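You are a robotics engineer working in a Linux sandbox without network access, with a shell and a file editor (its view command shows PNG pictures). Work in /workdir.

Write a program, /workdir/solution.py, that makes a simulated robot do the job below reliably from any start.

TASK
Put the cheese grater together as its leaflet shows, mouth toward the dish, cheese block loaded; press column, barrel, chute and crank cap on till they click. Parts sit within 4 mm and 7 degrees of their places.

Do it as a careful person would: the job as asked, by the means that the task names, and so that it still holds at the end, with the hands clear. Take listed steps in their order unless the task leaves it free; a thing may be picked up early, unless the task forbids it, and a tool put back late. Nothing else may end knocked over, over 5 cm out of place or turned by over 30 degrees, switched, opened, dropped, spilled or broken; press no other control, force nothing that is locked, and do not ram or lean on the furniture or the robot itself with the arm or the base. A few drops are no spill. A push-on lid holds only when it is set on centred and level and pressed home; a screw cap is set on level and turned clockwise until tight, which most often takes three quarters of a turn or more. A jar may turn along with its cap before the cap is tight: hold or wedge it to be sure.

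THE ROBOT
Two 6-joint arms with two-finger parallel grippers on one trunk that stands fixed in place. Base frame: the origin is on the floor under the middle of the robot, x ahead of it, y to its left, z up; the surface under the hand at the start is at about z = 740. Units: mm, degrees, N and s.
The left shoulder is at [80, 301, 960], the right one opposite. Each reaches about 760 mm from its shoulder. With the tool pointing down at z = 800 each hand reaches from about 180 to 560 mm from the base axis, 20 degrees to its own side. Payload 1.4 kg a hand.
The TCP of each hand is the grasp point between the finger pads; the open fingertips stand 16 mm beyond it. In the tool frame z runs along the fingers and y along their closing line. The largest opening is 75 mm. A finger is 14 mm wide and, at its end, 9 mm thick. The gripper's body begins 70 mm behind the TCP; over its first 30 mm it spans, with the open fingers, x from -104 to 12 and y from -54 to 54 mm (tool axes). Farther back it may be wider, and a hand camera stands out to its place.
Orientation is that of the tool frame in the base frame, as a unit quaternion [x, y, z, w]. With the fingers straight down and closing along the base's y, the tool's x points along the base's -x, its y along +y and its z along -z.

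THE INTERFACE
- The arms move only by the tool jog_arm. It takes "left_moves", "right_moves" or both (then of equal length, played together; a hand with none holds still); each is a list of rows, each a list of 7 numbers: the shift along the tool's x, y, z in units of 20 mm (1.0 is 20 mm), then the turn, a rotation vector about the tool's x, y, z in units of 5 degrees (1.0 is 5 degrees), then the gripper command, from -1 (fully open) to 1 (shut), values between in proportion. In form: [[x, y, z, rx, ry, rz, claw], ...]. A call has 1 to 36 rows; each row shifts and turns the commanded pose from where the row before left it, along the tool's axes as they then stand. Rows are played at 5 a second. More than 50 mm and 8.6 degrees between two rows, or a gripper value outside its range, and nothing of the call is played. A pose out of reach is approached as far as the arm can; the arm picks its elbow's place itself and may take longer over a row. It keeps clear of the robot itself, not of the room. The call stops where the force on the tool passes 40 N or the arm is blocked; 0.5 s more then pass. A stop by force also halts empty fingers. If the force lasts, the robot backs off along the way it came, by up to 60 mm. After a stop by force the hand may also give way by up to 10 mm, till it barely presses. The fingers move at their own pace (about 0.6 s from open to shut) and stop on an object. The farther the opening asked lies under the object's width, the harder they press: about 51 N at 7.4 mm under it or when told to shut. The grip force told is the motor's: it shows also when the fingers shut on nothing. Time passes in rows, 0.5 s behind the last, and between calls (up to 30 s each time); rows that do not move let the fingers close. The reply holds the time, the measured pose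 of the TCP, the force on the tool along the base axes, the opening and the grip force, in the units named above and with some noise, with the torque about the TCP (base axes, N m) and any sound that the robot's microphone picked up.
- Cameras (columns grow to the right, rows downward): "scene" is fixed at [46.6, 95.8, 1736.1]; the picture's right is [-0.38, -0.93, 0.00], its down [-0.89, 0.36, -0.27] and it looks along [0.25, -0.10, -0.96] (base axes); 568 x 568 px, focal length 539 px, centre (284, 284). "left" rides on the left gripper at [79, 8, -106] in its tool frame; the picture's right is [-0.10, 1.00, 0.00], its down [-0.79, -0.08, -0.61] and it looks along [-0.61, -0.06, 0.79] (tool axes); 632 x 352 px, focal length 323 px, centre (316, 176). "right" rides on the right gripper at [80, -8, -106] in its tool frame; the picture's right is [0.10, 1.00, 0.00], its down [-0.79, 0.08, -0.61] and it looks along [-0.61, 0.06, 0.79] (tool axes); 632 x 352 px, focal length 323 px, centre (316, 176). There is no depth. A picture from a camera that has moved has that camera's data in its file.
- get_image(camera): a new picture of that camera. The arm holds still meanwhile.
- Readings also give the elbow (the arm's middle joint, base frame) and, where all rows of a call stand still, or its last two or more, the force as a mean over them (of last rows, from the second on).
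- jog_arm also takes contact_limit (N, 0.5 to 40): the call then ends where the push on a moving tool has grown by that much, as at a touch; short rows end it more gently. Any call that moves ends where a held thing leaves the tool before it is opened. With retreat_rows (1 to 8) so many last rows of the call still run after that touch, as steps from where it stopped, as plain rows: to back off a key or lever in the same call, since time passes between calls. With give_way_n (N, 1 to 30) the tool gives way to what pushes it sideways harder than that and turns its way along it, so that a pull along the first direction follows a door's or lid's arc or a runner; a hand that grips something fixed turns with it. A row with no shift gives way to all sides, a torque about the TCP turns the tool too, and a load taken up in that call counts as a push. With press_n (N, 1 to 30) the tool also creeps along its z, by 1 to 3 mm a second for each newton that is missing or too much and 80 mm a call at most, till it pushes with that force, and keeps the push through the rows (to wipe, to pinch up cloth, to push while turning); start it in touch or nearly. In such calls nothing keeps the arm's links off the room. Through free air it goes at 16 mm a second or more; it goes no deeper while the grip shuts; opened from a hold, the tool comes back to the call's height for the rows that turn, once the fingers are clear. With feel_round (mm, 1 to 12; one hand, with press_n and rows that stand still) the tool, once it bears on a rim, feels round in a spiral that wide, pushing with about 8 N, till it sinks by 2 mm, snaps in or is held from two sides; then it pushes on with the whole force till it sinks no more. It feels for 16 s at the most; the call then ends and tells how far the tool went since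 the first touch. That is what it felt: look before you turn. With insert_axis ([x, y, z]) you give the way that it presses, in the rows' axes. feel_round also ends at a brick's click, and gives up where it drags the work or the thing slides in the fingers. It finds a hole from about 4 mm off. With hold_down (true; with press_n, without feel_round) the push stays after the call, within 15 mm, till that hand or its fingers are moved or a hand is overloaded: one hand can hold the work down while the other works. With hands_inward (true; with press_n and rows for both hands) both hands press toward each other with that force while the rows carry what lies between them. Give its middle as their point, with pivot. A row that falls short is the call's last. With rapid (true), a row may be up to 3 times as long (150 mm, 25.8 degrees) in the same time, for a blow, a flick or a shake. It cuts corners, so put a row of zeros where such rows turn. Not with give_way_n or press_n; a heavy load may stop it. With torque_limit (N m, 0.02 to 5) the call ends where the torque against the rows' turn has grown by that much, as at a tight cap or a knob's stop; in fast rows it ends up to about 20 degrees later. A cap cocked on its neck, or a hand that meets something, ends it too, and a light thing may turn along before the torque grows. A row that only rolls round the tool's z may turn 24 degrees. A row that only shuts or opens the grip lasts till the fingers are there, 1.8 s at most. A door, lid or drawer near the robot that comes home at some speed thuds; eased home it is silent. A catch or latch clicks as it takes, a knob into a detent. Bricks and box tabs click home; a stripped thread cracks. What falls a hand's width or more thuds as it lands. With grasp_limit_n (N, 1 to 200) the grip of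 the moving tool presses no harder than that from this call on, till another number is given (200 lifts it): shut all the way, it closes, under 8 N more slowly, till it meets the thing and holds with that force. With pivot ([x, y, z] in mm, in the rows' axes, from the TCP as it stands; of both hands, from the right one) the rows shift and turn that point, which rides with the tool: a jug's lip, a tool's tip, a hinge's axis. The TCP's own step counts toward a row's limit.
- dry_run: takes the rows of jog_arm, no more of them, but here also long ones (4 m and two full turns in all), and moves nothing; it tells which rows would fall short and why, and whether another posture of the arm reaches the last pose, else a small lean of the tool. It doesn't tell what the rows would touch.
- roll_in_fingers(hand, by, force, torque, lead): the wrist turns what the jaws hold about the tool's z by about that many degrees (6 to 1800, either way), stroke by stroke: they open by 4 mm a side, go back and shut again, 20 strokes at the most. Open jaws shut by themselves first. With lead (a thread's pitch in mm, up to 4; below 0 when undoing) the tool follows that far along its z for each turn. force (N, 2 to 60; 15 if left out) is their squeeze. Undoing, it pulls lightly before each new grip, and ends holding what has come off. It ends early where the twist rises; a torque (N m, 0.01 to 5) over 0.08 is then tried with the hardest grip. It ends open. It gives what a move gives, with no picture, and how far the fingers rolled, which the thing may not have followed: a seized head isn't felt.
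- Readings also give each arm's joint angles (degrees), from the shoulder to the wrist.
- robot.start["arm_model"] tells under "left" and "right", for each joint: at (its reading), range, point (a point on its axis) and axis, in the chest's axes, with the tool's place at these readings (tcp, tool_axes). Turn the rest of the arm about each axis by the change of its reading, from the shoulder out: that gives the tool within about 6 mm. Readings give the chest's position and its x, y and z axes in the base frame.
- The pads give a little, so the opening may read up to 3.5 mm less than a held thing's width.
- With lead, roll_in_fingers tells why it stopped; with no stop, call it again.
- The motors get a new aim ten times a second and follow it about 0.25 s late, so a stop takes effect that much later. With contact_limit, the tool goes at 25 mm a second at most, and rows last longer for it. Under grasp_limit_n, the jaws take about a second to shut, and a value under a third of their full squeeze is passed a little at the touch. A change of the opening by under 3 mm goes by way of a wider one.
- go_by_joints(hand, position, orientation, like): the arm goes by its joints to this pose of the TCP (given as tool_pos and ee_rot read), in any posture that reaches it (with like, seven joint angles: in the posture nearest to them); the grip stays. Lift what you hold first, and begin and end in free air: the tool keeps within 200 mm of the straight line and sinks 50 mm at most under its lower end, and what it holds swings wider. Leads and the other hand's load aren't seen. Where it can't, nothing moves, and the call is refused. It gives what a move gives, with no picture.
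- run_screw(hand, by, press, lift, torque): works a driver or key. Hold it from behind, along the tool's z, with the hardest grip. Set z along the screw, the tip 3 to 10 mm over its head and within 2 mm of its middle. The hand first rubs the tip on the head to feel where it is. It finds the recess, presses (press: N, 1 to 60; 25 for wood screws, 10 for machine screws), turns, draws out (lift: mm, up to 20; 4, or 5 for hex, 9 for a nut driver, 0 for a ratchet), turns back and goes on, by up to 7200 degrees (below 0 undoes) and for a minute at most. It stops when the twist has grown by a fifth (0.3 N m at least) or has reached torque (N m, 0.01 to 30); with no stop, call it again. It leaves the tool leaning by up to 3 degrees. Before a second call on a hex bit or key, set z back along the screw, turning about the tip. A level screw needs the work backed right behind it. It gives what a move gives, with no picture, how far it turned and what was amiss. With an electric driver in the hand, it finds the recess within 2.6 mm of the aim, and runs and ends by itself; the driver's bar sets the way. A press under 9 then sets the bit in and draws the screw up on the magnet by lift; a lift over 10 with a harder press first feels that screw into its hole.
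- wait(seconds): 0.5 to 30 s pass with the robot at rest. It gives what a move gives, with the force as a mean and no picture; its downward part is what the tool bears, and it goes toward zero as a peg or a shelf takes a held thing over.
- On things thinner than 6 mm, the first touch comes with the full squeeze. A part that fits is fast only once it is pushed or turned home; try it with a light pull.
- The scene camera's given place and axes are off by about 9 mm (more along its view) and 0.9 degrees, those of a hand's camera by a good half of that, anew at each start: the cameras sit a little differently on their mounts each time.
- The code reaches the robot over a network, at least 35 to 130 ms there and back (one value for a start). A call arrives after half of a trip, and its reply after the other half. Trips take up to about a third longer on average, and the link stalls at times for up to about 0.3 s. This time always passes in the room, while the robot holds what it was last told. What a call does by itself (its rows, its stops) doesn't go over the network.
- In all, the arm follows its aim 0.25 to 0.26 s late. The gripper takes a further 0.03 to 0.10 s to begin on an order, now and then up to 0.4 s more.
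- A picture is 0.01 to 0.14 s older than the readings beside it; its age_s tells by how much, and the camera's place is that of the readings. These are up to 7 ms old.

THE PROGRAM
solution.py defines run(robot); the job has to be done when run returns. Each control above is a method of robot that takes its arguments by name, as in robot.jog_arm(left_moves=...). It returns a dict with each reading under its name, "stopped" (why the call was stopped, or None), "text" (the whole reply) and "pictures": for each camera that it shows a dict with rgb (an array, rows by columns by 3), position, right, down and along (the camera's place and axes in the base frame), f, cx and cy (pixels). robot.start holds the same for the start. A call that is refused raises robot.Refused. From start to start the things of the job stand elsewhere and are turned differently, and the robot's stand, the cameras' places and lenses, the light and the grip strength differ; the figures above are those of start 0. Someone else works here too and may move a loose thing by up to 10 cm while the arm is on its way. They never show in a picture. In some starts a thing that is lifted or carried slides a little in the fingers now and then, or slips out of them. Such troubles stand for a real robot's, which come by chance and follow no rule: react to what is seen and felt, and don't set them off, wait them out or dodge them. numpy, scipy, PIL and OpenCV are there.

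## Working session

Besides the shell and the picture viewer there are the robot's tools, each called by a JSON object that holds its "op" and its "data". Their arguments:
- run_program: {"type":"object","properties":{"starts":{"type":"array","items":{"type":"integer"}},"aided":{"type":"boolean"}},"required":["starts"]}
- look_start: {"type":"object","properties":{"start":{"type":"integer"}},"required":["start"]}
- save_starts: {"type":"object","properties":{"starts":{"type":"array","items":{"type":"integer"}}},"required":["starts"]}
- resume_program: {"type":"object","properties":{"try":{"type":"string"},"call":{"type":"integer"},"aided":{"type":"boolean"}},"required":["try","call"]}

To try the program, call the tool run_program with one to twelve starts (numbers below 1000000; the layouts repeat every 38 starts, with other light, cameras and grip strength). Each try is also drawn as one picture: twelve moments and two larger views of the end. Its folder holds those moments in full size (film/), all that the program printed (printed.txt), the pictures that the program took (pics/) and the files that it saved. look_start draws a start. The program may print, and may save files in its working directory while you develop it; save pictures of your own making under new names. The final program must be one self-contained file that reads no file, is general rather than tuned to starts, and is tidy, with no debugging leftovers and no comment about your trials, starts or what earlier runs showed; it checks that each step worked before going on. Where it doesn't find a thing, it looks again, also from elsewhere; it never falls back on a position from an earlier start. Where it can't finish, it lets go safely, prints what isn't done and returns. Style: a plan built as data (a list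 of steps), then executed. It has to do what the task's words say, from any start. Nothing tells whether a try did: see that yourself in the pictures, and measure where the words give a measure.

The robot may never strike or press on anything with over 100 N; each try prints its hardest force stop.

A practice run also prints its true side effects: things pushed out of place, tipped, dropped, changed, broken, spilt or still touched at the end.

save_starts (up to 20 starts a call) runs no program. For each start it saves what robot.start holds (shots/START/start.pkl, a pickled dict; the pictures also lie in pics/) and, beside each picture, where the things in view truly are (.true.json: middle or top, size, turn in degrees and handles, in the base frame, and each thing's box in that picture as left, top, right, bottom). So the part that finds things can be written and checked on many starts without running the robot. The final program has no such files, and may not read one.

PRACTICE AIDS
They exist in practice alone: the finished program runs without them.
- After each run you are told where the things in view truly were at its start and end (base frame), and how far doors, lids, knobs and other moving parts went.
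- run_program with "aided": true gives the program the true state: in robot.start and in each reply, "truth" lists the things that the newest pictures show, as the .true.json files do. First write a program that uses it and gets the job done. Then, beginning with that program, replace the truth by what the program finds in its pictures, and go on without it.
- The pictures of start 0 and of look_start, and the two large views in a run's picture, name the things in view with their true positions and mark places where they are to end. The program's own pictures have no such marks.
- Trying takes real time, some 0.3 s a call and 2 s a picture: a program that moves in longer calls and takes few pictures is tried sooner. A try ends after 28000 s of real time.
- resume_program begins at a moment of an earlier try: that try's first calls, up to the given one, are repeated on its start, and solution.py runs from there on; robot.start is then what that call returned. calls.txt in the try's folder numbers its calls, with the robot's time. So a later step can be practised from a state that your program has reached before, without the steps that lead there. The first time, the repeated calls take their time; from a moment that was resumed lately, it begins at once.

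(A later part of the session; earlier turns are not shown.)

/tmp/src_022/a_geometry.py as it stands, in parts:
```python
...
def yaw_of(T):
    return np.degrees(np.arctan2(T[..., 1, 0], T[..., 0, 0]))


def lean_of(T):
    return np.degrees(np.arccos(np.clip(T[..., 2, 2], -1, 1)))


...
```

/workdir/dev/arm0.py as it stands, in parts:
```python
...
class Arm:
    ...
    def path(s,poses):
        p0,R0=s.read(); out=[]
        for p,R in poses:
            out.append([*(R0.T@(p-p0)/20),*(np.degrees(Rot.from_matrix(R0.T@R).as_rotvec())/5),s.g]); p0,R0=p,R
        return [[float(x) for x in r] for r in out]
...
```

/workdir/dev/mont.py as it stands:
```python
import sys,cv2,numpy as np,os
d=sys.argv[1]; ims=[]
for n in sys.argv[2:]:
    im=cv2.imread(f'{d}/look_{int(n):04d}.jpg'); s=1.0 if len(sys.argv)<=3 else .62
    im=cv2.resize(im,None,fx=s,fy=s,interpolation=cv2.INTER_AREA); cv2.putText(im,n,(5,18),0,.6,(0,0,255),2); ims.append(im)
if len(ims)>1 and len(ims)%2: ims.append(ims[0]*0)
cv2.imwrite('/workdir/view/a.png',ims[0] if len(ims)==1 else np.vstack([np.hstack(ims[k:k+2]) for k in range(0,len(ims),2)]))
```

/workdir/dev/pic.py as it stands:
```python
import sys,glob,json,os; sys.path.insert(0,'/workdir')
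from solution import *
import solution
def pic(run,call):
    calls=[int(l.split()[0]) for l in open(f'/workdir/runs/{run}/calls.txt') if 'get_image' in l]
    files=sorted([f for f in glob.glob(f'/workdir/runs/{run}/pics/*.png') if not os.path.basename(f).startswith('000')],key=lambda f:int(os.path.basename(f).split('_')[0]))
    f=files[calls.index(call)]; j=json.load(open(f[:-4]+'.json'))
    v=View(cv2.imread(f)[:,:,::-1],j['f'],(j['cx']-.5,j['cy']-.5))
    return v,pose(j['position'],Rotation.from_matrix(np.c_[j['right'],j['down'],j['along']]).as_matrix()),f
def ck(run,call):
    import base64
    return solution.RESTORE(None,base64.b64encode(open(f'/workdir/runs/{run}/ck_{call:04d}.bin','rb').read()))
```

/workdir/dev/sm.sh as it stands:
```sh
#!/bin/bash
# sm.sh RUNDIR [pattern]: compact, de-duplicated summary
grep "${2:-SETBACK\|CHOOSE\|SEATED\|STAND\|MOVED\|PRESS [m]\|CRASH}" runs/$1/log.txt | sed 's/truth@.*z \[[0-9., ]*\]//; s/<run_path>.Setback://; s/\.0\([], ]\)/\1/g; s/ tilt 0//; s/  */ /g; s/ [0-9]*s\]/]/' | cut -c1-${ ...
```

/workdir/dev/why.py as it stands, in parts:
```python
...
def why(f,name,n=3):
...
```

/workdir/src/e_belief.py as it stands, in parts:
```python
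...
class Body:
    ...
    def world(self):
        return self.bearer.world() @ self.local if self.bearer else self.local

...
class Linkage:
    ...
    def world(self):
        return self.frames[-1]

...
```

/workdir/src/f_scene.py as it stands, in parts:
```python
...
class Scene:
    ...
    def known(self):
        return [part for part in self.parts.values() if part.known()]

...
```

```bash
cd /workdir; dev/sm.sh 023_start112 | cut -c1-150; echo; dev/sm.sh 023_start99 | cut -c1-150 | head -40; grep "^\[15[0-9] \|^\[14[0-9] " runs/023_start112/log.txt | grep "LOOK\|CHOOSE" | cut -c1-220 | head -12; cat dev/why.py
```

```text
[45] CHOOSE dish [366.1 396.8 740. ] yaw -3 take 37 end 37 direct 37 stops 1 score 37
[111] PRESS missed dish left 3 [-1.1 1.6 2.4 0.8 -0.2 -0.1] F [ 1.6 -3.1 6.1] clicks 0 0
[142] SEATED dish True False [ 0.1 -0.2 0.9 0. 0.1 0. ] 
[142] CHOOSE column [571.8 274.6 740. ] yaw 37 take -inf end 37 direct -inf stops 1 score -inf
[142] SETBACK fetch < fit < attempt :: no grasp takes the column to its place

[45] CHOOSE chute [345.5 -60.7 740. ] yaw 13 take 37 end 37 direct 37 stops 1 score 37
[91] CHOOSE dish [451.9 159.7 739.9] yaw -4 take 37 end 37 direct 37 stops 1 score 37
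[156] SEATED dish True False [-2. 0.7 -0.2 -0.8 0.6 -0. ] 
[156] CHOOSE column [298.4 396.6 740. ] yaw 38 take -2 end 37 direct -2 stops 1 score 2
[156] CHOOSE column [298.4 396.6 740. ] yaw 38 take 37 end 37 direct 26 stops 19 score 30
[156] CHOOSE barrel [430.6 296.7 740.1] yaw -91 take 37 end 37 direct 37 stops 1 score 37
[190] CHOOSE column [298.7 396.2 740. ] yaw 37 take 37 end 37 direct 26 stops 19 score 30
[226] CHOOSE column [453.6 154.3 740. ] yaw 161 take 37 end 37 direct 37 stops 1 score 37
[276] SEATED column True True [ 0.7 -0.3 -0.1 -0.7 -0.1 -0.3] 
[276] CHOOSE barrel [570.9 119.2 740. ] yaw 120 take 37 end 37 direct -inf stops 19 score 30
[296] SETBACK sees_held < inspect < pick < fetch < fit < attempt :: the barrel slipped from the fingers
[305] MOVED pusher 285 [578, 46, 771] -101 -> 305 [577, 39, 771] -95
[308] MOVED barrel 305 [525, 192, 851] 123 -> 308 [470, 95, 833] -175 tilt 29
[311] MOVED barrel 308 [470, 95, 833] -175 -> 311 [491, 176, 843] 150 tilt 29
[315] MOVED barrel 311 [491, 176, 843] 150 -> 315 [266, 295, 1018] 179 tilt 13
[328] MOVED barrel 324 [265, 295, 1018] 179 -> 328 [260, 293, 897] -139 tilt 37
[331] MOVED barrel 328 [260, 293, 897] -139 -> 331 [458, 263, 895] -130 tilt 36
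[334] MOVED barrel 331 [458, 263, 895] -130 -> 334 [476, 193, 881] -176 tilt 28
[337] MOVED barrel 334 [476, 193, 881] -176 -> 337 [341, 127, 893] -175 tilt 36
[340] MOVED barrel 337 [341, 127, 893] -175 -> 340 [250, 181, 909] 173 tilt 46
[343] MOVED barrel 340 [250, 181, 909] 173 -> 343 [163, 324, 898] -163 tilt 29
[346] MOVED barrel 343 [163, 324, 898] -163 -> 346 [197, 136, 901] 152 tilt 46
[350] MOVED barrel 346 [197, 136, 901] 152 -> 350 [260, 297, 1015] -180 tilt 14
[357] MOVED barrel 353 [260, 297, 1015] -180 -> 357 [482, 140, 845] 173 tilt 28
[360] MOVED barrel 357 [482, 140, 845] 173 -> 360 [276, 348, 860] 135 tilt 36
[363] MOVED barrel 360 [276, 348, 860] 135 -> 363 [472, 111, 834] 171 tilt 34
[366] MOVED barrel 363 [472, 111, 834] 171 -> 366 [239, 338, 850] 154 tilt 29
[369] MOVED barrel 366 [239, 338, 850] 154 -> 369 [453, 170, 804] 160 tilt 7
[372] MOVED barrel 369 [453, 170, 804] 160 -> 372 [278, 247, 855] -137 tilt 35
[376] MOVED barrel 372 [278, 247, 855] -137 -> 376 [260, 294, 1012] 179 tilt 13
[389] MOVED barrel 385 [260, 294, 1013] 179 -> 389 [377, 291, 877] -78 tilt 32
[392] MOVED barrel 389 [377, 291, 877] -78 -> 392 [393, 300, 840] -163 tilt 14
[395] MOVED pusher 392 [577, 39, 771] -95 -> 395 [544, -28, 760] -68 tilt 83
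[395] MOVED barrel 392 [393, 300, 840] -163 -> 395 [617, 16, 772] 59 tilt 90
[420] CHOOSE barrel [583. -12.9 772.1] yaw -106 tilt 90 take -inf end 37 direct -inf stops 1 score -inf
[420] SETBACK stand_up < attempt :: the barrel cannot be stood up
[431] SETBACK fetch < fit < attempt :: no grasp takes the barrel to its place
[142 162s] LOOK l foot:0.86/294/3 drum:0.66/335/0 dish:0.82/272/0 column:0.72/235/0 barrel:0.77/291/0 pusher:0.80/153/2 cheese:0.87/113/0 chute:0.83/62/4 cap:0.83/31/0 | miss [] lost []
[142 162s] CHOOSE column [571.8 274.6 740. ] yaw 37 tilt 0 truth@142 [569.0, 264.0, 774.0] yaw 36.0 tilt 0 z [740.0, 809.0] take -inf end 37 direct -inf stops 1 score -inf
[142 162s] CHOOSE column [571.8 274.6 740. ] yaw 37 tilt 0 truth@142 [569.0, 264.0, 774.0] yaw 36.0 tilt 0 z [740.0, 809.0] take -inf end 37 direct -inf stops 1 score -inf
[149 170s] CHOOSE column [571.8 274.6 740. ] yaw 37 tilt 0 truth@142 [569.0, 264.0, 774.0] yaw 36.0 tilt 0 z [740.0, 809.0] take -inf end 37 direct -inf stops 1 score -inf
[149 170s] CHOOSE column [571.8 274.6 740. ] yaw 37 tilt 0 truth@142 [569.0, 264.0, 774.0] yaw 36.0 tilt 0 z [740.0, 809.0] take -inf end 37 direct -inf stops 1 score -inf
[151 172s] CHOOSE column [571.8 274.6 740. ] yaw 37 tilt 0 truth@142 [569.0, 264.0, 774.0] yaw 36.0 tilt 0 z [740.0, 809.0] take -inf end 37 direct -inf stops 1 score -inf
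[151 172s] CHOOSE column [571.8 274.6 740. ] yaw 37 tilt 0 truth@142 [569.0, 264.0, 774.0] yaw 36.0 tilt 0 z [740.0, 809.0] take -inf end 37 direct -inf stops 1 score -inf
[151 172s] CHOOSE column [571.8 274.6 740. ] yaw 37 tilt 0 truth@142 [569.0, 264.0, 774.0] yaw 36.0 tilt 0 z [740.0, 809.0] take -inf end 37 direct -inf stops 1 score -inf
[151 172s] CHOOSE column [571.8 274.6 740. ] yaw 37 tilt 0 truth@142 [569.0, 264.0, 774.0] yaw 36.0 tilt 0 z [740.0, 809.0] take -inf end 37 direct -inf stops 1 score -inf
[151 172s] CHOOSE column [571.8 274.6 740. ] yaw 37 tilt 0 truth@142 [569.0, 264.0, 774.0] yaw 36.0 tilt 0 z [740.0, 809.0] take -inf end 37 direct -inf stops 1 score -inf
[151 172s] CHOOSE column [571.8 274.6 740. ] yaw 37 tilt 0 truth@142 [569.0, 264.0, 774.0] yaw 36.0 tilt 0 z [740.0, 809.0] take -inf end 37 direct -inf stops 1 score -inf
[151 172s] CHOOSE column [571.8 274.6 740. ] yaw 37 tilt 0 truth@142 [569.0, 264.0, 774.0] yaw 36.0 tilt 0 z [740.0, 809.0] take -inf end 37 direct -inf stops 1 score -inf
import sys; sys.path.insert(0,'/workdir/dev')
from fake import *
def why(f,name,n=3):
    part=f.parts[name]; g=f.grasps[name]; tools=part.world()@g.poses; out=[]
    obs={p.name:Space(type('R',(),{'distance':lambda s,c:np.full(len(c),99.)})(),[(p.shape,p.world())]) for p in f.scene.known() if p is not part}; obs['room']=Space(f.room,[])
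    for h in f.hands:
        j=h.joints_at(np.stack([tools,pose(45*Z)@tools,tools@shift(z=-HOVER)])); ease=leeway(j).min(0)
        for k in np.flatnonzero(ease>0):
            tips=carried(tools[k],g.fingers[k]); body=arm_balls(h.frames_at(j[:,k]),np.zeros((0,4)))
            t=min((float(s.clearance(tips,table=o=='room')),o) for o,s in obs.items()); b=min((float(s.clearance(body,table=o=='room').min()),o) for o,s in obs.items())
            out.append((min(t[0]-.8,b[0]-2,ease[k]-4),h.name,k,f'ease {ease[k]:.0f} tips {t[0]:.1f} {t[1]} body {b[0]:.1f} {b[1]} z',tools[k][:3,2].round(2).tolist()))
    for o in sorted(out,reverse=True)[:n]: print('   ',*o[1:])
if __name__=='__main__':
  for k,name in [(int(a.split(':')[0]),a.split(':')[1]) for a in sys.argv[1:]]:
    f=seeded(k); print(k,name)
    for seat in SEATS:
        if seat.part==name: break
        f.parts[seat.part].put(f.parts[seat.base],seat.at,np.eye(6))
    why(f,name,5)
```

View /workdir/runs/023_start99/film.png

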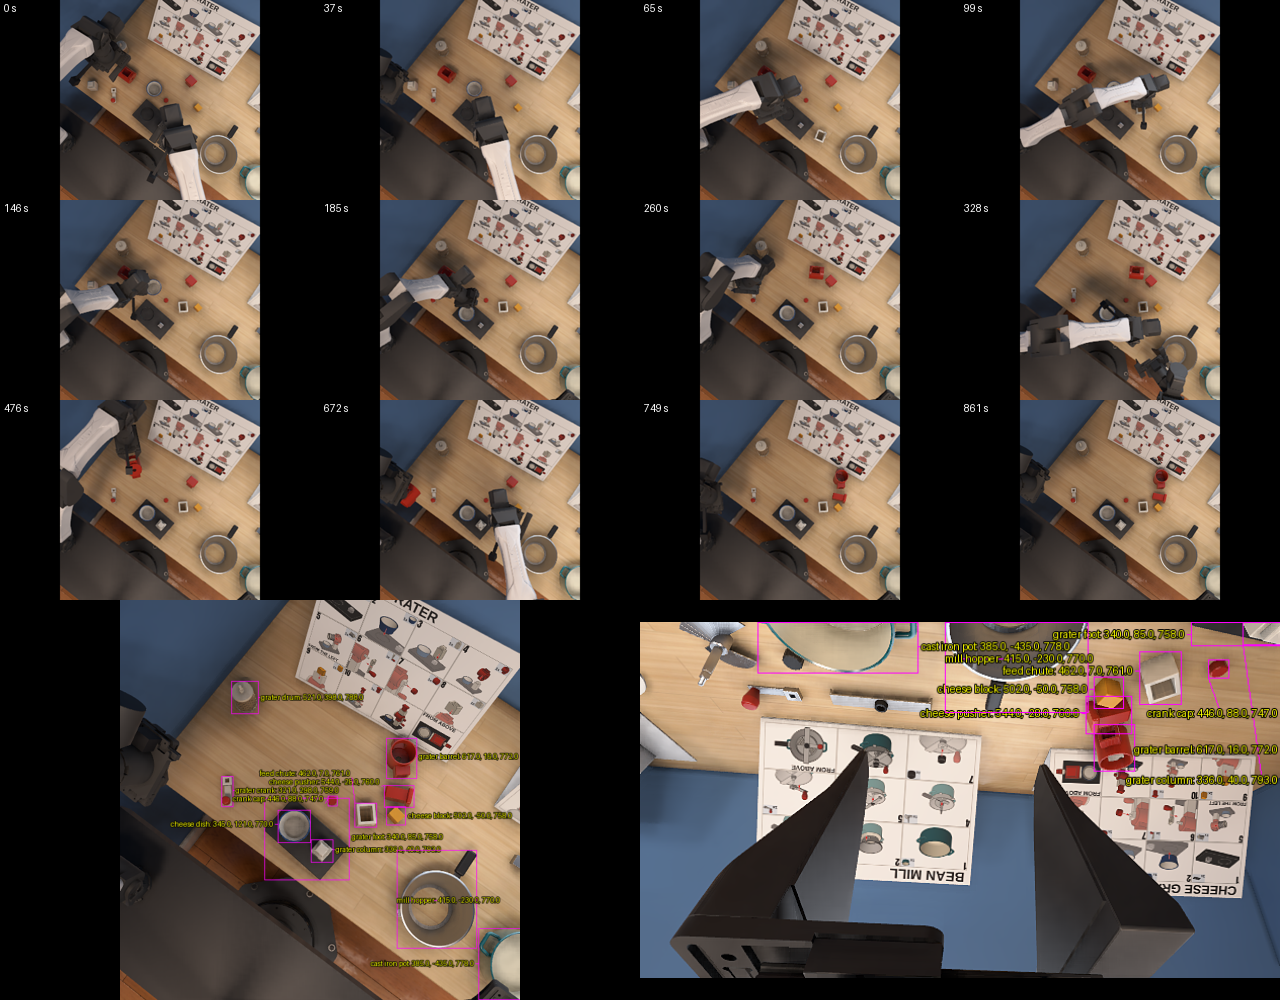

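```bash
cd /workdir; export OMP_NUM_THREADS=1 OPENBLAS_NUM_THREADS=1; sed -n '/^\[276 .*STEP/,/^\[300 /p' runs/023_start99/log.txt | grep -v "  step" | cut -c1-170 | head -32; cat > dev/why2.py <<'E'
import sys; sys.path.insert(0,'/workdir/dev')
from pic import *
from why import why
f=ck(sys.argv[1],int(sys.argv[2])); print('wall',f.room.wall,'leaflet',f.room.leaflet,'mill',f.room.mill,{k:len(v) for k,v in f.room.borders.items()},f.span)
for p in f.scene.known(): print(p.name,p.world()[:3,3],round(yaw_of(p.world())),round(lean_of(p.world())),end='; ')
print(); why(f,sys.argv[3],6)
E
python dev/why2.py 023_start112 142 column; rm -f view/a.png; python dev/mont.py runs/023_start99 $(ls runs/023_start99 | grep -o "look_0\(28\|29\|30\)." | cut -c7- | head -4)
```

```text
[276 354s] STEP put the barrel in its place
[276 354s] CHOOSE barrel [570.9 119.2 740. ] yaw 120 tilt 0 truth@276 [571.0, 122.0, 783.0] yaw 120.0 tilt 0 z [740.0, 826.0] take 37 end 37 direct -inf stops 19 score 30
[277 356s]  jog l 3 sum [0. 0. 0. 0. 0. 0.] at [334.6  38.5 850.6] F [-2.   0.1 -0.8] gap 73.2  
[278 361s]  jog l 17 sum [122.3 249.1 -35.6 -17.1 -32.9 -33.4] at [553.2 150.4 840.2] F [-5.6  0.6  0.4] gap 73.2  
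[279 362s]  jog l 1 sum [0. 0. 0. 0. 0. 0.] at [553.3 150.4 840.3] F [-5.5  0.8  0.9] gap 73.2  
[280 362s] LOOK l barrel:0.76/319/1 hopper:0.78/319/4 chute:0.86/237/0 pusher:0.85/74/1 cheese:0.90/95/0 cap:0.78/81/0 | miss [] lost []
[281 364s]  jog l 3 sum [-1.2 -0.7 11.3  0.1 -0.3 -0.2] at [555.1 144.9 832.1] F [-4.3  0.7  2. ] gap 73.2  
[282 365s]  jog l 3 sum [ 1.9 -0.3 12.6  0.2 -0.  -0.3] at [557.8 141.  820.9] F [-6.1  1.5  0.7] gap 73.2  
[283 366s]  jog l 3 sum [ 2.   2.3 11.5 -1.   0.8 -0.1] at [562.8 135.3 811.6] F [-3.8  1.5  1.4] gap 73.2  
[284 367s]  jog l 1 sum [0. 0. 0. 0. 0. 0.] at [562.9 135.3 811.6] F [-3.5  1.4  0.1] gap 73.2  
[285 367s] LOOK l hopper:0.84/262/1 barrel:0.78/259/13 chute:0.89/237/1 pusher:0.69/43/0 cheese:0.92/84/0 cap:0.84/57/1 | miss [] lost []
[286 369s]  jog l 2 sum [-1.8  0.   6.5 -0.2 -0.3  0.1] at [566.1 132.  806. ] F [-6.8  1.9  0.1] gap 73.2  
[287 370s]  jog l 2 sum [ 0.6 -1.3  6.2  0.2 -0.   0.1] at [567.  128.7 800.3] F [-5.5  1.6  1.1] gap 73.2  
[288 371s]  jog l 2 sum [-0.9 -1.2  6.1  0.2 -0.1  0.3] at [568.4 124.7 797.3] F [-4.7  1.6  1.2] gap 73.2  
[289 372s]  jog l 2 sum [ 3.2 -2.4  5.3  0.4  0.9 -0.6] at [571.2 122.9 791.8] F [-6.2  1.9  2. ] gap 73.2  
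[290 372s]  jog l 2 sum [ 0.4 -2.  -1.   0.2  0.1 -0. ] at [567.7 122.2 789.6] F [2.6 0.  0.1] gap 73.2  
[291 374s]  jog l 2 sum [-2.8  3.5 -2.8 -0.5 -0.4  0. ] at [570.6 123.4 792.9] F [-0.9  0.1 -2.4] gap 73.2  
[292 374s]  jog l 2 sum [ 0.5 -2.2  0.7  0.2  0.1  0.1] at [567.9 123.1 790.8] F [ 4.6 -0.5 -1. ] gap 73.2  
[293 375s]  jog l 2 sum [-2.9  1.9  0.2 -0.6 -0.8  0.4] at [569.5 122.2 792.2] F [ 0.2  0.3 -1.2] gap 73.2  
[294 377s]  jog l 3 sum [0. 0. 0. 0. 0. 0.] at [569.8 122.2 792.4] F [ 5.8 -0.9 -0.4] gap 56.5 {'grasp_limit_n': 200} 
[295 378s]  jog l 3 sum [-13.1  -0.3 -19.5   0.2   0.3  -0.2] at [569.5 121.9 813.2] F [ 0.2  0.3 -2.6] gap 57.3  
[296 380s]  jog l 3 sum [-14.1   1.8 -19.7  -0.    0.1  -0.1] at [568.3 123.  839.4] F [ 6.1 -1.4  0.5] gap 33.1  
[296 380s] SETBACK sees_held < inspect < pick < fetch < fit < attempt :: <run_path>.Setback: the barrel slipped from the fingers
[297 381s]  jog l 2 sum [-0.3 -0.1 -0.5  0.  -0.2  0.1] at [567.9 123.3 839.3] F [ 1.8 -1.2  0.3] gap 33.1  
[297 381s]  jog r 2 sum [-1.   0.7  0.8 -0.3 -0.1 -0.3] at [ 253.9 -301.4 1074.9] F [-2.2 -0.8 -2.5] gap 74.7  
[298 382s]  jog l 2 sum [-0.2 -0.2 -0.6  0.  -0.1  0. ] at [567.6 122.9 839.3] F [-0.1  0.2  0.1] gap 33.1  
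[298 382s]  jog r 2 sum [-1.1  1.3  1.1 -0.3  0.  -0.2] at [ 254.  -300.1 1074.6] F [-0.4 -0.8 -1. ] gap 74.7  
[299 383s]  jog l 2 sum [ 0.2 -0.3 -0.3  0.1  0.  -0. ] at [567.6 122.5 839.4] F [ 2.2 -0.8 -0.1] gap 33.1  
[299 383s]  jog r 2 sum [-0.5  1.6  0.8 -0.3  0.1 -0.4] at [ 254.7 -298.7 1074.1] F [-1.4 -1.9 -2.5] gap 74.7  
[300 384s]  jog l 2 sum [-0.3 -0.5  0.3 -0.   0.1  0.1] at [567.6 122.3 839.6] F [ 1.4 -0.9  0. ] gap 33.1  
wall 533.6505304595619 leaflet 580.0 mill -471.94900077723025 {5: 2321, 3: 569} (array([360.2,  25.7]), array([665.1, 417.9]))
foot [392.1 187.1 740.2] -96 0; hopper [ 458.6 -385.9  740. ] -5 0; barrel [653.8 311.4 740. ] -16 0; drum [575.2 418.2 740. ] -4 0; dish [395.4 222.4 754.2] -96 0; pusher [589.5 163.7 740.2] 133 0; chute [360.2  26.5 739.9] 169 0; column [571.8 274.6 740. ] 37 0; cheese [484.5 287.2 740. ] -2 0; crank [664.3 189.7 739.9] -125 0; cap [492.8 151.4 739.9] 7 0; 
    left 144 ease 39 tips -11.1 room body -3.1 foot z [0.63, 0.47, -0.61]
    left 147 ease 52 tips -11.1 room body 3.3 room z [0.4, 0.3, -0.87]
    left 145 ease 45 tips -11.3 room body 4.0 dish z [0.57, 0.42, -0.71]
    left 146 ease 52 tips -11.3 room body 13.2 dish z [0.48, 0.36, -0.8]
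    left 143 ease 32 tips -11.0 room body -11.2 foot z [0.7, 0.52, -0.5]
    left 24 ease 36 tips -14.5 room body 13.2 room z [0.47, -0.63, -0.62]
```

View /workdir/view/a.png

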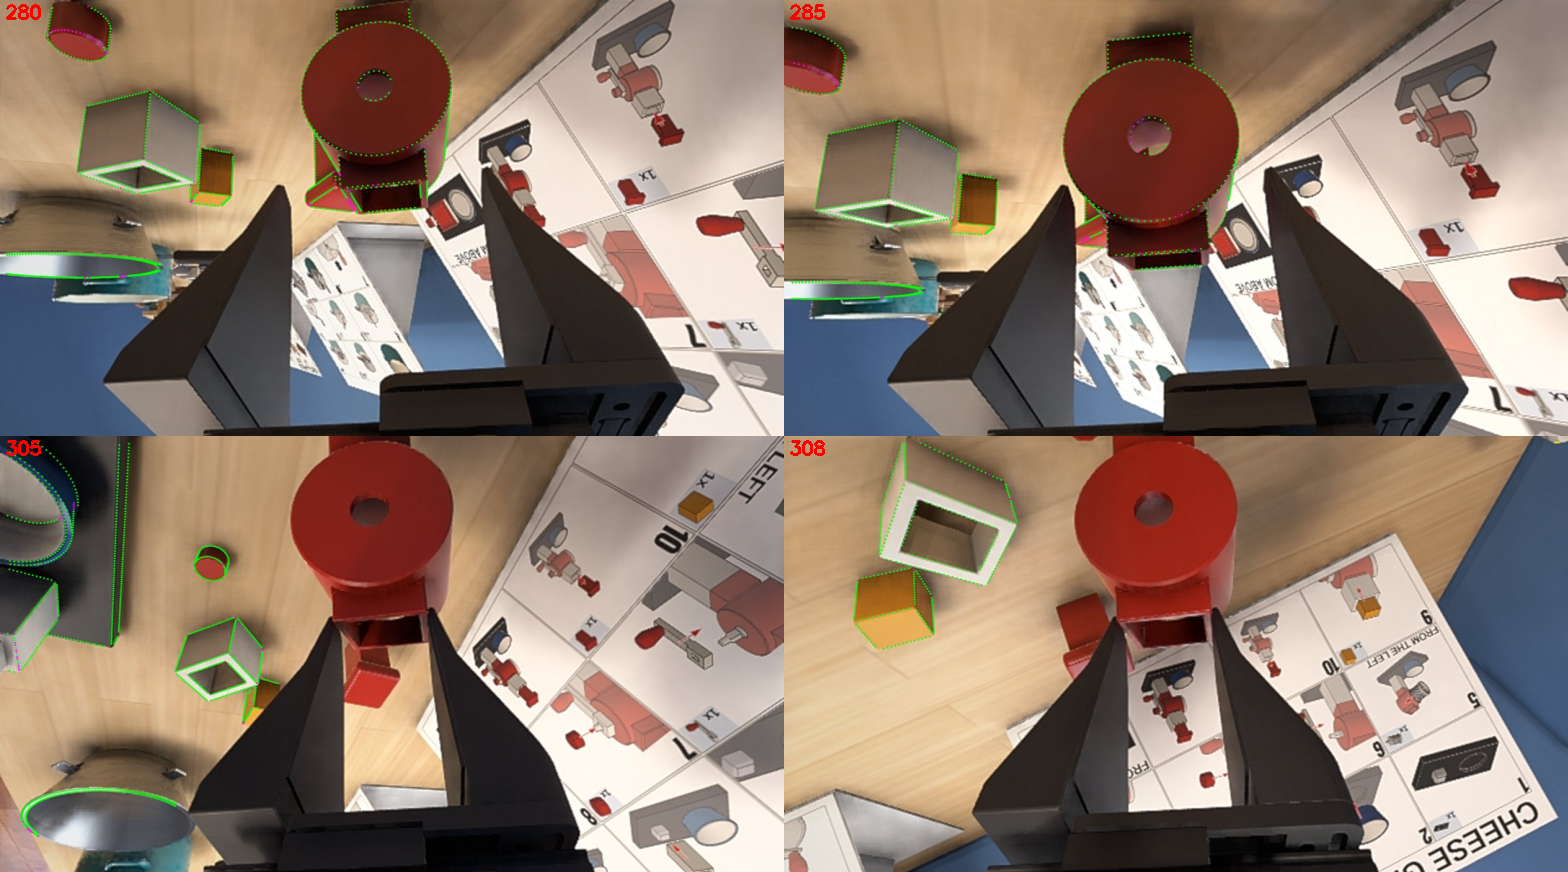

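```bash
cd /workdir; grep "LOOK" runs/023_start112/log.txt | head -9 | cut -c1-200; rm -f view/a.png; python dev/mont.py runs/023_start112 $(ls runs/023_start112 | grep -o "look_0..." | cut -c7- | head -7 | sed -n '1p;2p;3p;4p;6p;7p')
```

```text
[20 18s] LOOK r foot:0.77/292/4 hopper:0.84/242/1 chute:0.80/237/1 cheese:0.80/94/0 cap:0.90/93/0 | miss [] lost ['barrel', 'drum', 'dish', 'pusher', 'column', 'crank']
[23 25s] LOOK r foot:0.80/323/2 chute:0.92/191/2 cheese:0.82/117/0 cap:0.89/93/0 barrel:0.77/388/1 drum:0.62/347/2 pusher:0.83/192/1 column:0.70/233/0 crank:0.65/142/0 | miss [] lost ['dish']
[26 33s] LOOK r drum:0.65/351/1 barrel:0.75/302/2 column:0.73/244/0 foot:0.84/236/1 pusher:0.84/163/1 cheese:0.83/117/0 cap:0.92/93/0 | miss [] lost ['dish']
[29 37s] LOOK r chute:0.79/237/1 foot:0.77/231/1 crank:0.56/73/0 pusher:0.82/136/2 cap:0.84/35/1 | miss [] lost ['dish']
[33 44s] LOOK l foot:0.87/295/5 chute:0.87/193/7 pusher:0.82/194/0 cap:0.86/93/6 dish:0.80/318/2 | miss [] lost []
[36 48s] LOOK l drum:0.66/367/1 crank:0.72/186/10 pusher:0.75/191/8 foot:0.91/168/3 column:0.69/188/2 cheese:0.76/117/2 cap:0.89/93/2 | miss [] lost []
[39 52s] LOOK l drum:0.60/316/1 column:0.69/261/1 barrel:0.73/206/2 pusher:0.78/174/0 crank:0.70/113/9 cap:0.81/85/2 | miss [] lost []
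[42 56s] LOOK l column:0.67/250/2 chute:0.87/237/3 drum:0.56/239/4 foot:0.87/223/3 barrel:0.74/204/0 crank:0.77/148/2 pusher:0.75/187/1 cheese:0.79/117/1 cap:0.92/93/0 | miss [] lost [] hopper(s0.29 n
[45 60s] LOOK l dish:0.73/316/3 column:0.70/242/1 barrel:0.75/202/0 drum:0.68/223/2 foot:0.86/202/2 crank:0.79/146/1 pusher:0.80/196/3 cheese:0.76/117/1 chute:0.88/96/0 cap:0.91/94/0 | miss [] lost []
```

View /workdir/view/a.png

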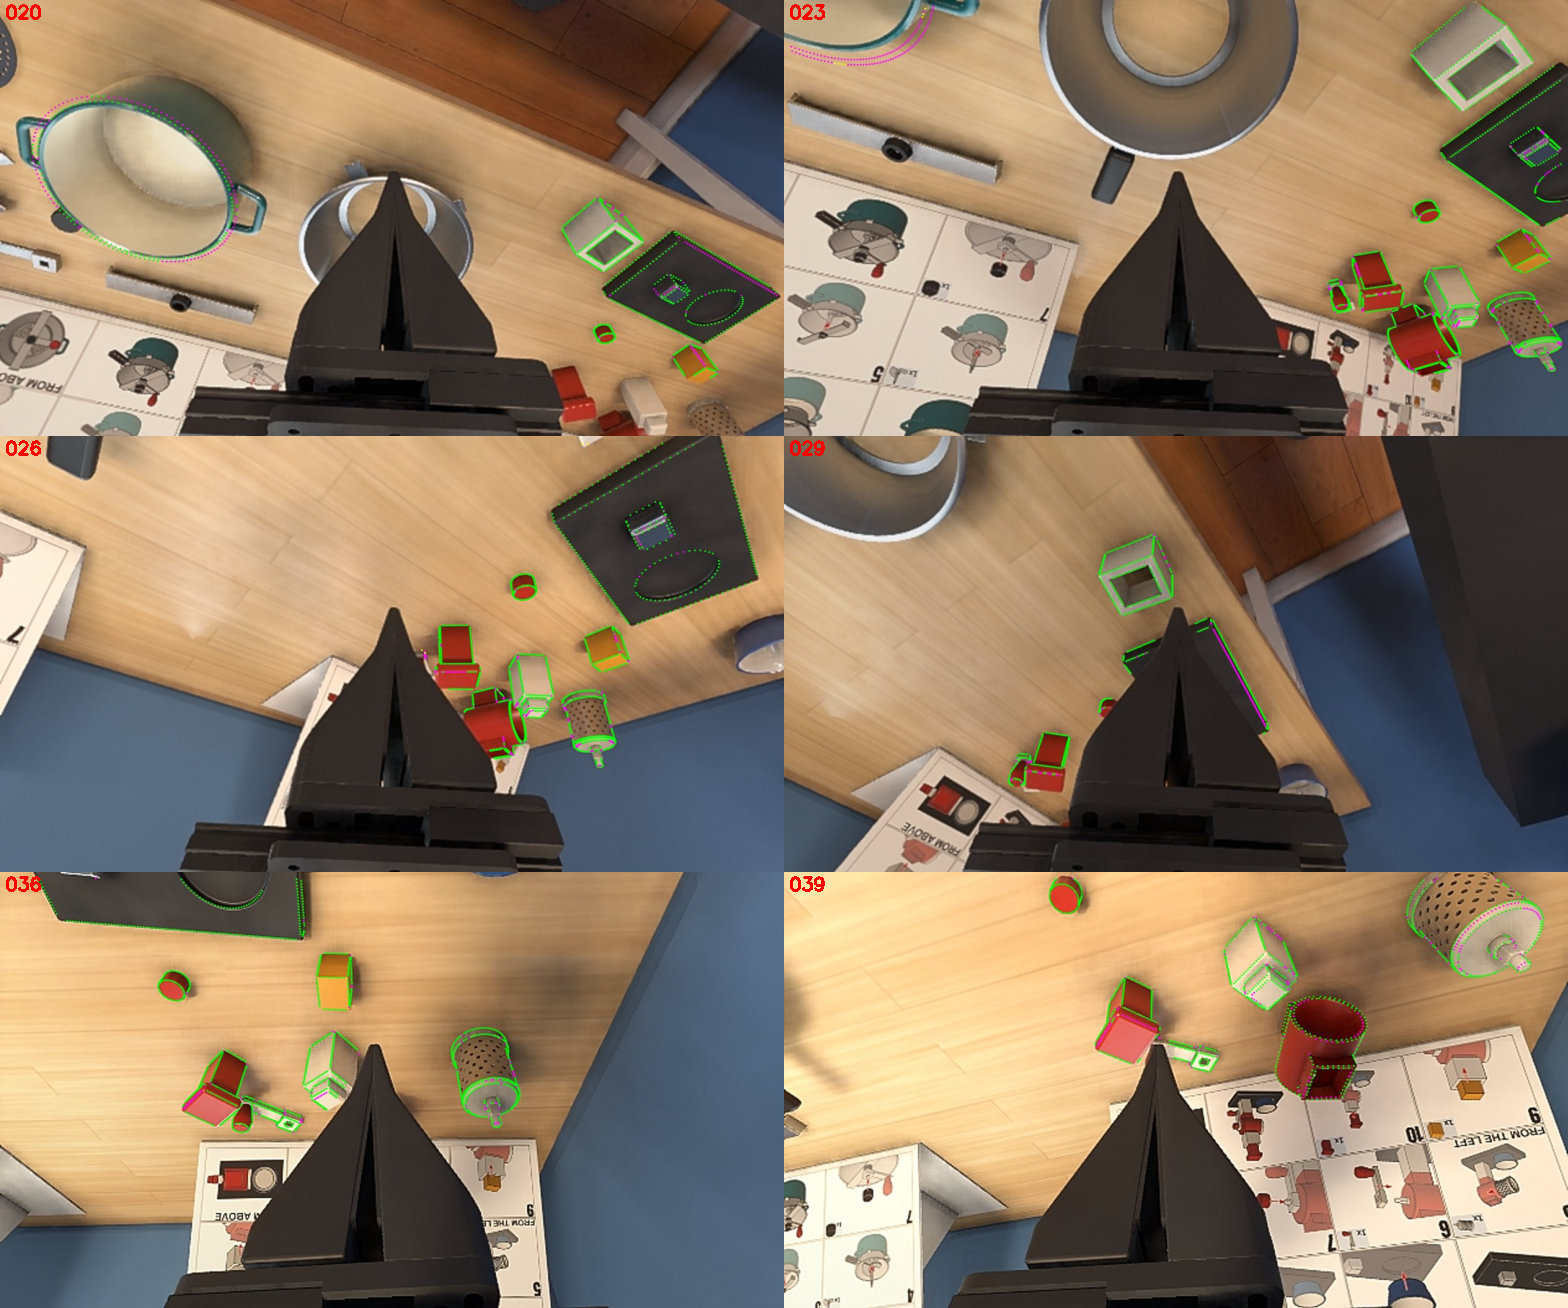

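```bash
cd /workdir; for s in 78 81 106; do dev/sm.sh 023_start$s "SEATED|SETBACK|MOVED|missed|STAND|twist" | cut -c1-140; echo; done; grep -n "40 N" runs/023_start106/log.txt | head -1 | cut -c1-60
```

```text
207:[149 209s]  jog l 2 sum [ 4.1 -0.7 -0.1  0.2  0.5  4.1] 
```

```bash
cd /workdir; cat dev/sm.sh; for s in 78 81 106; do dev/sm.sh 023_start$s | grep -v CHOOSE | cut -c1-140; echo; done; sed -n 192,212p runs/023_start106/log.txt | cut -c1-200
```

```text
#!/bin/bash
# sm.sh RUNDIR [pattern]: compact, de-duplicated summary
grep "${2:-SETBACK\|CHOOSE\|SEATED\|STAND\|MOVED\|PRESS [m]\|CRASH}" runs/$1/log.txt | sed 's/truth@.*z \[[0-9., ]*\]//; s/<run_path>.Setback://; s/\.0\([], ]\)/\1/g; s/ tilt 0//; s/  */ /g; s/ [0-9]*s\]/]/' | cut -c1-${W:-150} | awk '{k=$0; sub(/^\[[0-9]*\]/,"",k); if(!s[k]++) print}'
[95] SEATED dish True False [ 0.8 1. 0.3 0.1 -0. -0. ] 
[155] SEATED column True True [ 0.9 -0.2 0.2 0.1 -0.4 0.3] 
[284] SEATED barrel True True [-0.8 0.8 1.2 0.4 0.5 -0.4] 
[471] MOVED drum 454 [322, 30, 860] -179 -> 471 [323, 20, 860] -179 tilt 90
[471] SEATED drum True False [ 1. 0. -0.6 -0.3 -0.1 0. ] 
[600] SEATED crank True False [-0.4 0.3 -0.5 -0.9 1.8 2.5] 
[679] SEATED cap True True [-0.6 0.3 1.9 -0.7 -0.1 -0. ] 
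[736] SEATED chute True True [-0.4 -0.1 -0.4 -0.2 -0.7 2. ] 
[790] SEATED cheese True False [ 1. -0.3 1. 0.3 1.1 0.2] 
[794] MOVED pusher 790 [618, -164, 771] -25 -> 794 [529, -134, 771] -27
[794] SETBACK seize < pick < fetch < fit < attempt :: the pusher is not where it was
[864] SEATED pusher True False [-2.4 -0.3 -2.5 1.1 4.8 2.1] 

[45] STAND [310.8 170.1 740.1] yaw 93 -> [320. 100. 740.] yaw 102 tilt 0 [] 
[134] SEATED dish True False [-0.3 -0.1 0.4 0.2 0.1 -0. ] 
[193] SEATED column True True [ 0.1 -0.3 -0.6 -0.4 -0.1 -0.5] 
[290] SEATED barrel True True [-0.1 -0.9 1.9 -0.8 -0.2 0.9] 
[371] SETBACK jog < nudge < step_to < creep < pick < fetch :: a move was stopped: stopped in row 1 (right hand): the held thing left the too
[521] MOVED drum 504 [307, 139, 860] 13 -> 521 [304, 149, 861] 14 tilt 91
[521] SEATED drum True False [ 0.6 -0.5 0.4 0.1 -0.9 -0.1] 
[648] SEATED crank True False [0.4 0.3 2.5 1.2 0.6 0.8] 
[720] SEATED cap True True [ 0.1 -0.1 1.1 0. -2. 0. ] 
[780] SEATED chute True True [-0.7 -0.1 -0.6 -0.6 -0.2 2.2] 
[826] SEATED cheese True False [ 0.3 0.2 -0.8 -0.2 0.3 -0.1] 
[881] SEATED pusher True False [ 0.6 0.8 0.8 -0.8 -0.2 -0.3] 

[48] STAND [281.9 78.5 740.1] yaw 7 -> [320. 120. 740.] yaw -66 tilt 0 ['barrel', 'column'] 
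[83] STAND [280.1 79.5 740. ] yaw 7 -> [320. 120. 740.] yaw -66 tilt 0 ['column'] 
[121] STAND [279.5 79.2 740.1] yaw 6 -> [320. 120. 740.] yaw -66 tilt 0 [] 
[149] SETBACK jog < nudge < move_foot < attempt :: n row 2 (left hand): the force on the tool passed its limit at 40 N (the readings are fro
[159] STAND [293.9 100.4 740. ] yaw -27 -> [320. 120. 740.] yaw -66 tilt 0 [] 
[245] SEATED dish True False [-0.5 0.9 0.5 -0.4 0. 0. ] 
[316] SEATED column True True [ 0.5 -0.7 0.2 -0.8 -0.4 0.4] 
[392] SEATED barrel True True [-0. 0.5 0.7 0.4 0.3 0. ] 
[626] MOVED drum 609 [340, 84, 860] 26 -> 626 [344, 76, 860] 27 tilt 90
[626] SEATED drum True False [ 0.3 -0.1 -0.5 -0. 0.1 -0. ] 
[696] MOVED chute 685 [475, -83, 761] -137 -> 696 [468, -81, 761] -137
[754] SEATED crank True False [-0.3 0.8 -2.3 0. 4.7 1.4] 
[836] SEATED cap True True [-0.7 0.2 2.5 0.6 -2.1 -0.1] 
[879] SEATED barrel True True [-0.1 0.5 0.6 0.3 -0.2 0.7] 
[951] PRESS missed chute left 5.8 [ 1.2 -0.3 5.8 0.5 0.5 -0.3] F [-3.4 -5.5 -0.8] clicks 4 1
[1013] PRESS missed chute left 67.1 [ 2.7 1.1 67.1 -0.6 -0.8 -1.6] F [-3.2 -6.7 -3.4] clicks 4 1
[1138] PRESS missed chute left 7 [-1.1 2.2 6.7 -0.5 0.2 -0.8] F [3.9 4.4 4. ] clicks 4 1
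[1143] SETBACK engage < fit < attempt :: the chute did not go in
[1223] SEATED chute True True [-1. -0.1 -0. 0.1 -0. 0.5] 
[1274] SEATED cheese True False [-0.7 0.4 0.2 -0.4 -0.8 -1.1] 
[1338] SEATED pusher True False [0.8 0.5 0.6 1.7 0.3 0.4] 

[134 193s]  jog l 3 sum [0. 0. 0. 0. 0. 0.] at [323.9  83.7 775.7] F [-2.4  2.5  3. ] gap 21.6 {'grasp_limit_n': 200} 
[135 194s]  jog l 2 sum [ 1.   1.2 -0.7 -0.8  0.9  5.1] at [323.6  83.  775.8] F [-3.2  5.2  1.2] gap 21.6  
[136 195s]  jog l 3 sum [-6.4 -2.1  0.4  0.7 -1.   7.6] at [325.8  79.8 775.7] F [-5.2  2.   0.9] gap 21.7  
[137 197s]  jog l 3 sum [-4.8  2.3  0.7 -0.4 -0.7  6.8] at [326.7  79.9 775.7] F [-6.  -0.6 -0.5] gap 21.9  
[138 198s]  jog l 2 sum [-5.4  1.1  0.4 -0.6 -0.9  4.9] at [327.8  80.1 775.8] F [-3.7  0.4  3.9] gap 22.8  
[139 199s]  jog l 2 sum [-6.4  0.6 -0.  -0.7 -1.   4.2] at [328.7  79.9 775.8] F [-7.3  0.3 -0.5] gap 23.2  
[140 200s]  jog l 2 sum [-6.6  1.   0.6 -0.6 -1.1  4.4] at [331.2  78.8 775.5] F [-10.6   2.1   0.1] gap 23.1  
[141 201s]  jog l 2 sum [-6.1  0.5 -1.5 -0.3 -1.3  4.2] at [333.7  77.7 776.3] F [-8.2  0.9  0.1] gap 23.1  
[142 202s]  jog l 2 sum [-3.2  0.8  1.3 -0.2 -0.5  4.1] at [334.6  77.7 776.3] F [-6.8 -1.8  1.7] gap 23.4  
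[143 203s]  jog l 2 sum [-3.3  0.4  1.3 -0.3 -0.3  5.2] at [336.6  77.4 776. ] F [-10.4   0.8   3.1] gap 23.6  
[144 204s]  jog l 2 sum [-3.2 -0.  -0.9  0.  -0.5  4. ] at [337.3  77.2 776.2] F [-8.9  0.1  2.5] gap 24.3  
[145 205s]  jog l 2 sum [-2.9 -0.2 -0.8  0.  -0.5  4.3] at [338.6  76.5 776.7] F [-5.3 -2.8  2.4] gap 24.9  
[146 206s]  jog l 2 sum [ 0.  -0.5 -0.3  0.  -0.1  4. ] at [339.3  76.  776.5] F [-10.7   0.6  -3.7] gap 25.4  
[147 207s]  jog l 2 sum [ 1.5 -0.7  0.3  0.1  0.2  4.3] at [339.6  75.1 776.5] F [-4.2 -6.8  3.6] gap 26.3  
[148 208s]  jog l 2 sum [ 2.2 -0.3  0.   0.1  0.3  3.7] at [340.1  74.5 776.5] F [-8.6 -2.9  3.9] gap 26.7  
[149 209s]  jog l 2 sum [ 4.1 -0.7 -0.1  0.2  0.5  4.1] at [349.8  64.3 775.7] F [ 3.8 -3.2  3.6] gap 0.1  stopped in row 2 (left hand): the force on the tool passed its limit at 40 N (the readings ar
[149 209s]    text: stops so far: 1, the hardest at 40 N | stopped in row 2 (left hand): the force on the tool passed its limit at 40 N (the readings are from after the stop); the commanded pose is no
[149 209s] SETBACK jog < nudge < move_foot < attempt :: n row 2 (left hand): the force on the tool passed its limit at 40 N (the readings are from after the stop); the commanded pose is now the measur
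[150 211s]  jog l 3 sum [0. 0. 0. 0. 0. 0.] at [346.1  68.5 775.8] F [0.8 0.  1.2] gap 36.2  
[150 211s]    text: stops so far: 1, the hardest at 40 N
[151 212s]  jog l 3 sum [  3.8  -0.1 -20.1   0.3   0.9  -0.2] at [342.   72.2 792.3] F [ 0.4 -0.5 -2.1] gap 36.2  
```

```bash
cd /workdir; L=runs/023_start106/log.txt; sed -n '/^\[879 .*STEP/,/^\[1016 /p' $L | grep -v " jog \|  step\|stops so far" | sed 's/ lag .*//; s/  */ /g; s/ [0-9]*s\]/]/' | cut -c1-135 | awk '/feel/{n++; if(n%3) next} {print}' | head -75
```

```text
[879] STEP find the parts
[882] LOOK l barrel:0.73/279/3 drum:0.74/93/5 foot:0.90/56/2 pusher:0.80/109/4 cap:0.94/31/0 chute:0.83/37/0 hopper:0.74/52/7 cheese:0.
[885] LOOK l barrel:0.71/271/1 drum:0.68/77/3 foot:0.88/56/1 cheese:0.83/117/0 cap:0.90/30/0 pusher:0.83/76/2 chute:0.84/50/0 | miss []
[885] STEP put the chute in its place
[885] CHOOSE chute [459.1 -82.2 740. ] yaw 42 tilt 0 truth@885 [468.0, -81.0, 761.0] yaw -137.0 tilt 0 z [740.0, 783.0] take 37 end 36 
[890] LOOK r chute:0.71/198/2 hopper:0.71/133/9 | miss [] lost []
[895] LOOK r chute:0.71/198/2 hopper:0.63/41/1 | miss [] lost []
[904] LOOK r chute:0.84/130/0 hopper:0.65/78/3 | miss [] lost []
[904] held [ 6.3 0.3 24.9 -119.2 -119.2 16. ]
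[907] LOOK r barrel:0.74/146/1 drum:0.69/56/1 foot:0.91/25/1 crank:0.83/67/1 chute:0.81/130/0 dish:0.85/66/0 cap:0.86/45/1 | miss [] lo
[907] held [ 6.6 0.3 24.9 -119. -119.1 16.2]
[911] LOOK l barrel:0.81/285/2 hopper:0.79/259/1 drum:0.91/149/6 chute:0.84/81/3 cheese:0.81/86/1 pusher:0.64/29/1 | miss [] lost []
[917] LOOK r drum:0.66/76/0 barrel:0.77/133/1 crank:0.78/70/1 foot:0.87/22/0 dish:0.82/82/0 chute:0.85/131/0 cap:0.88/44/0 | miss [] lo
[917] held [ 6.7 0.3 24.7 -119.2 -118.9 16.4]
[925] PRESS lined chute left 7.4 [-0.7 0.2 7.4 0.6 -0. 0.2] F [-4.9 -5.1 -1.1] clicks 4 1
[926] slide r short 6.6 left 6.9 push 0.0 res 4.7 side [1.1 0.7 0. ] F [2.7 2.8 4.7]
[927] slide r short 6.1 left 6.9 push 0.0 res 7.9 side [ 0.5 1.2 -0. ] F [2.7 3.5 7.9]
[928] slide r short 6.0 left 6.5 push 1.5 res 5.2 side [0.7 1.2 0. ] F [-1. -0.8 5.2]
[929] slide r short 5.6 left 5.9 push 2.0 res 4.1 side [-0.1 0.9 -0. ] F [-5. -6.6 4.1]
[930] slide r short 5.9 left 6.1 push 2.0 res 3.3 side [1.2 0.1 0. ] F [-2.4 -3.9 3.3]
[930] PRESS touched chute left 6.1 [ 0.5 1.1 5.9 0.4 -0.1 0.3] F [-2.4 -3.9 3.3] clicks 4 1
[933] feel short 6.0 left 6.0 res 2.2 drag 0.0 want [ 0.7 -0.7 0. ] at [ 2. -1.3 0. ] F [-0.3 0.8 2.2] 0.2
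[936] feel short 6.4 left 7.0 res 6.8 drag 0.3 want [-1.4 0.2 -0. ] at [-2.1 1.2 -0. ] F [4.3 4.6 6.8] 0.6
[939] feel short 6.2 left 6.5 res 4.5 drag 0.0 want [0.8 1.5 0. ] at [1. 0.2 0. ] F [2.6 4.9 4.5] 0.6
[942] feel short 6.7 left 6.7 res 2.5 drag 0.5 want [ 1.6 -1.1 0. ] at [ 2.2 -0.6 0. ] F [1.5 2.1 2.5] 0.4
[945] feel short 6.5 left 6.9 res 5.7 drag 1.4 want [-1. -1.9 0. ] at [-2.5 0.2 -0. ] F [4.7 6.1 5.7] 0.4
[948] feel short 5.9 left 5.9 res 1.2 drag 0.0 want [-2.3 0.5 -0. ] at [-2.5 2. -0. ] F [-1.9 -5.4 1.2] 0.4
[951] feel short 5.8 left 5.8 res -0.8 drag 0.2 want [-0.4 2.6 -0. ] at [-0.3 1.2 -0. ] F [-3.4 -5.5 -0.8] 0.8
[951] PRESS missed chute left 5.8 [ 1.2 -0.3 5.8 0.5 0.5 -0.3] F [-3.4 -5.5 -0.8] clicks 4 1
[957] LOOK r drum:0.63/40/4 barrel:0.73/137/2 foot:0.72/28/1 crank:0.70/81/5 dish:0.83/103/1 chute:0.84/131/0 cap:0.93/44/0 | miss [] l
[957] held [ 6.8 0.2 24.7 -119.2 -118.8 16.4]
[960] PRESS lined chute left 9.0 [ 0.2 0.3 9. -0.1 -0.3 0.5] F [3.3 5. 0.5] clicks 4 1
[961] slide r short 7.9 left 7.9 push 0.0 res -0.2 side [-0.2 0.6 -0. ] F [ 4.2 6.7 -0.2]
[962] slide r short 7.8 left 7.8 push 0.0 res 1.1 side [ 0.4 1.1 -0. ] F [3.2 5. 1.1]
[963] slide r short 7.0 left 7.0 push 1.5 res 1.4 side [2. 2.9 0. ] F [4.1 6.4 1.4]
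[964] slide r short 7.9 left 7.9 push 0.5 res -2.1 side [ 0.9 1.7 -0. ] F [-3.6 -4.6 -2.1]
[965] slide r short 8.2 left 8.2 push 2.0 res -2.0 side [1.5 0.8 0. ] F [-4.7 -6. -2. ]
[966] slide r short 9.2 left 9.2 push 2.0 res -2.8 side [-0. 3.3 -0. ] F [-3.2 -5.3 -2.8]
[966] PRESS touched chute left 9.2 [-3. 1.5 9.2 0.2 -0.3 -0.1] F [-3.2 -5.3 -2.8] clicks 4 1
[969] feel short 17.1 left 17.1 res -2.2 drag 0.0 want [ 0.7 -0.7 0. ] at [-0.7 -2.1 0. ] F [-2.8 -6. -2.2] 0.5
[972] feel short 16.9 left 16.9 res -0.7 drag 0.0 want [-1.4 0.2 -0. ] at [-1.4 -0.7 -0. ] F [ 1.4 1.8 -0.7] 0.6
[975] feel short 25.4 left 25.4 res -1.8 drag 0.0 want [0.8 1.5 0. ] at [-0.8 1.4 -0. ] F [-4.2 -6.3 -1.8] 0.4
[978] feel short 26.4 left 26.4 res 0.3 drag 0.0 want [ 1.6 -1.1 0. ] at [4.7 3.2 0. ] F [1.6 3.8 0.3] 1.4
[981] slide r short 22.8 left 22.8 push 2.0 res 1.0 side [1.3 2. 0. ] F [4.9 5.2 1. ]
[982] slide r short 20.8 left 20.8 push 1.0 res -0.1 side [1.6 2.7 0. ] F [ 2.6 1.8 -0.1]
[983] slide r short 20.8 left 20.8 push 0.0 res -0.5 side [ 1.4 2.7 -0. ] F [ 0.9 0.2 -0.5]
[984] slide r short 20.8 left 20.8 push 1.5 res -1.1 side [ 1.4 2.6 -0. ] F [ 1. 0.7 -1.1]
[985] slide r short 20.9 left 20.9 push 2.0 res 0.2 side [ 1.4 2.6 -0. ] F [0.9 0.8 0.2]
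[986] slide r short 20.9 left 20.9 push 2.0 res -0.5 side [ 1.4 2.6 -0. ] F [ 0.5 0.8 -0.5]
[987] feel short 26.5 left 26.5 res 0.2 drag 1.4 want [-1. -1.9 0. ] at [4.3 6.4 0. ] F [-0.4 -0.2 0.2] 2.9
[990] feel short 35.5 left 35.5 res 0.5 drag 0.0 want [-2.3 0.5 -0. ] at [-2.9 1. -0. ] F [0.9 0. 0.5] 0.5
[993] feel short 44.8 left 44.8 res -3.2 drag 0.4 want [-0.4 2.6 -0. ] at [ 0. 2. -0.] F [-3.1 -6.4 -3.2] 0.7
[996] feel short 48.7 left 48.7 res -1.2 drag 0.6 want [2.3 1.6 0. ] at [4. 0.4 0. ] F [ 0.1 0.9 -1.2] 0.5
[999] slide r short 48.0 left 48.0 push 2.0 res 1.6 side [ 0.1 1.2 -0. ] F [4.8 7. 1.6]
[1000] slide r short 47.2 left 47.2 push 2.0 res 1.5 side [ 0.8 1.5 -0. ] F [4.3 4.9 1.5]
[1001] slide r short 49.6 left 49.6 push 1.0 res -2.8 side [0.8 0.5 0. ] F [-4.4 -5.3 -2.8]
[1002] slide r short 49.6 left 49.6 push 2.0 res -2.1 side [ 0. 1.5 -0. ] F [-1.1 -2.8 -2.1]
[1003] slide r short 49.7 left 49.7 push 2.0 res -0.2 side [ 0. 1.5 -0. ] F [-0.4 -1.8 -0.2]
[1004] feel short 53.3 left 53.3 res -3.4 drag 0.9 want [ 2.6 -1.3 0. ] at [4.5 2.8 0. ] F [-4.5 -6.7 -3.4] 1.6
[1007] feel short 56.6 left 56.6 res 0.5 drag 0.0 want [ 0.4 -3.1 0. ] at [3. 0.2 0. ] F [1.7 1.7 0.5] 1.2
[1010] feel short 61.7 left 61.7 res -3.9 drag 0.0 want [-2.4 -2.2 -0. ] at [-1.9 -2. -0. ] F [-5.9 -6.5 -3.9] 0.6
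[1013] feel short 67.1 left 67.1 res -3.4 drag 0.2 want [-3.3 0.5 -0. ] at [-2.2 1.9 -0. ] F [-3.2 -6.7 -3.4] 1.1
[1013] PRESS missed chute left 67.1 [ 2.7 1.1 67.1 -0.6 -0.8 -1.6] F [-3.2 -6.7 -3.4] clicks 4 1
```

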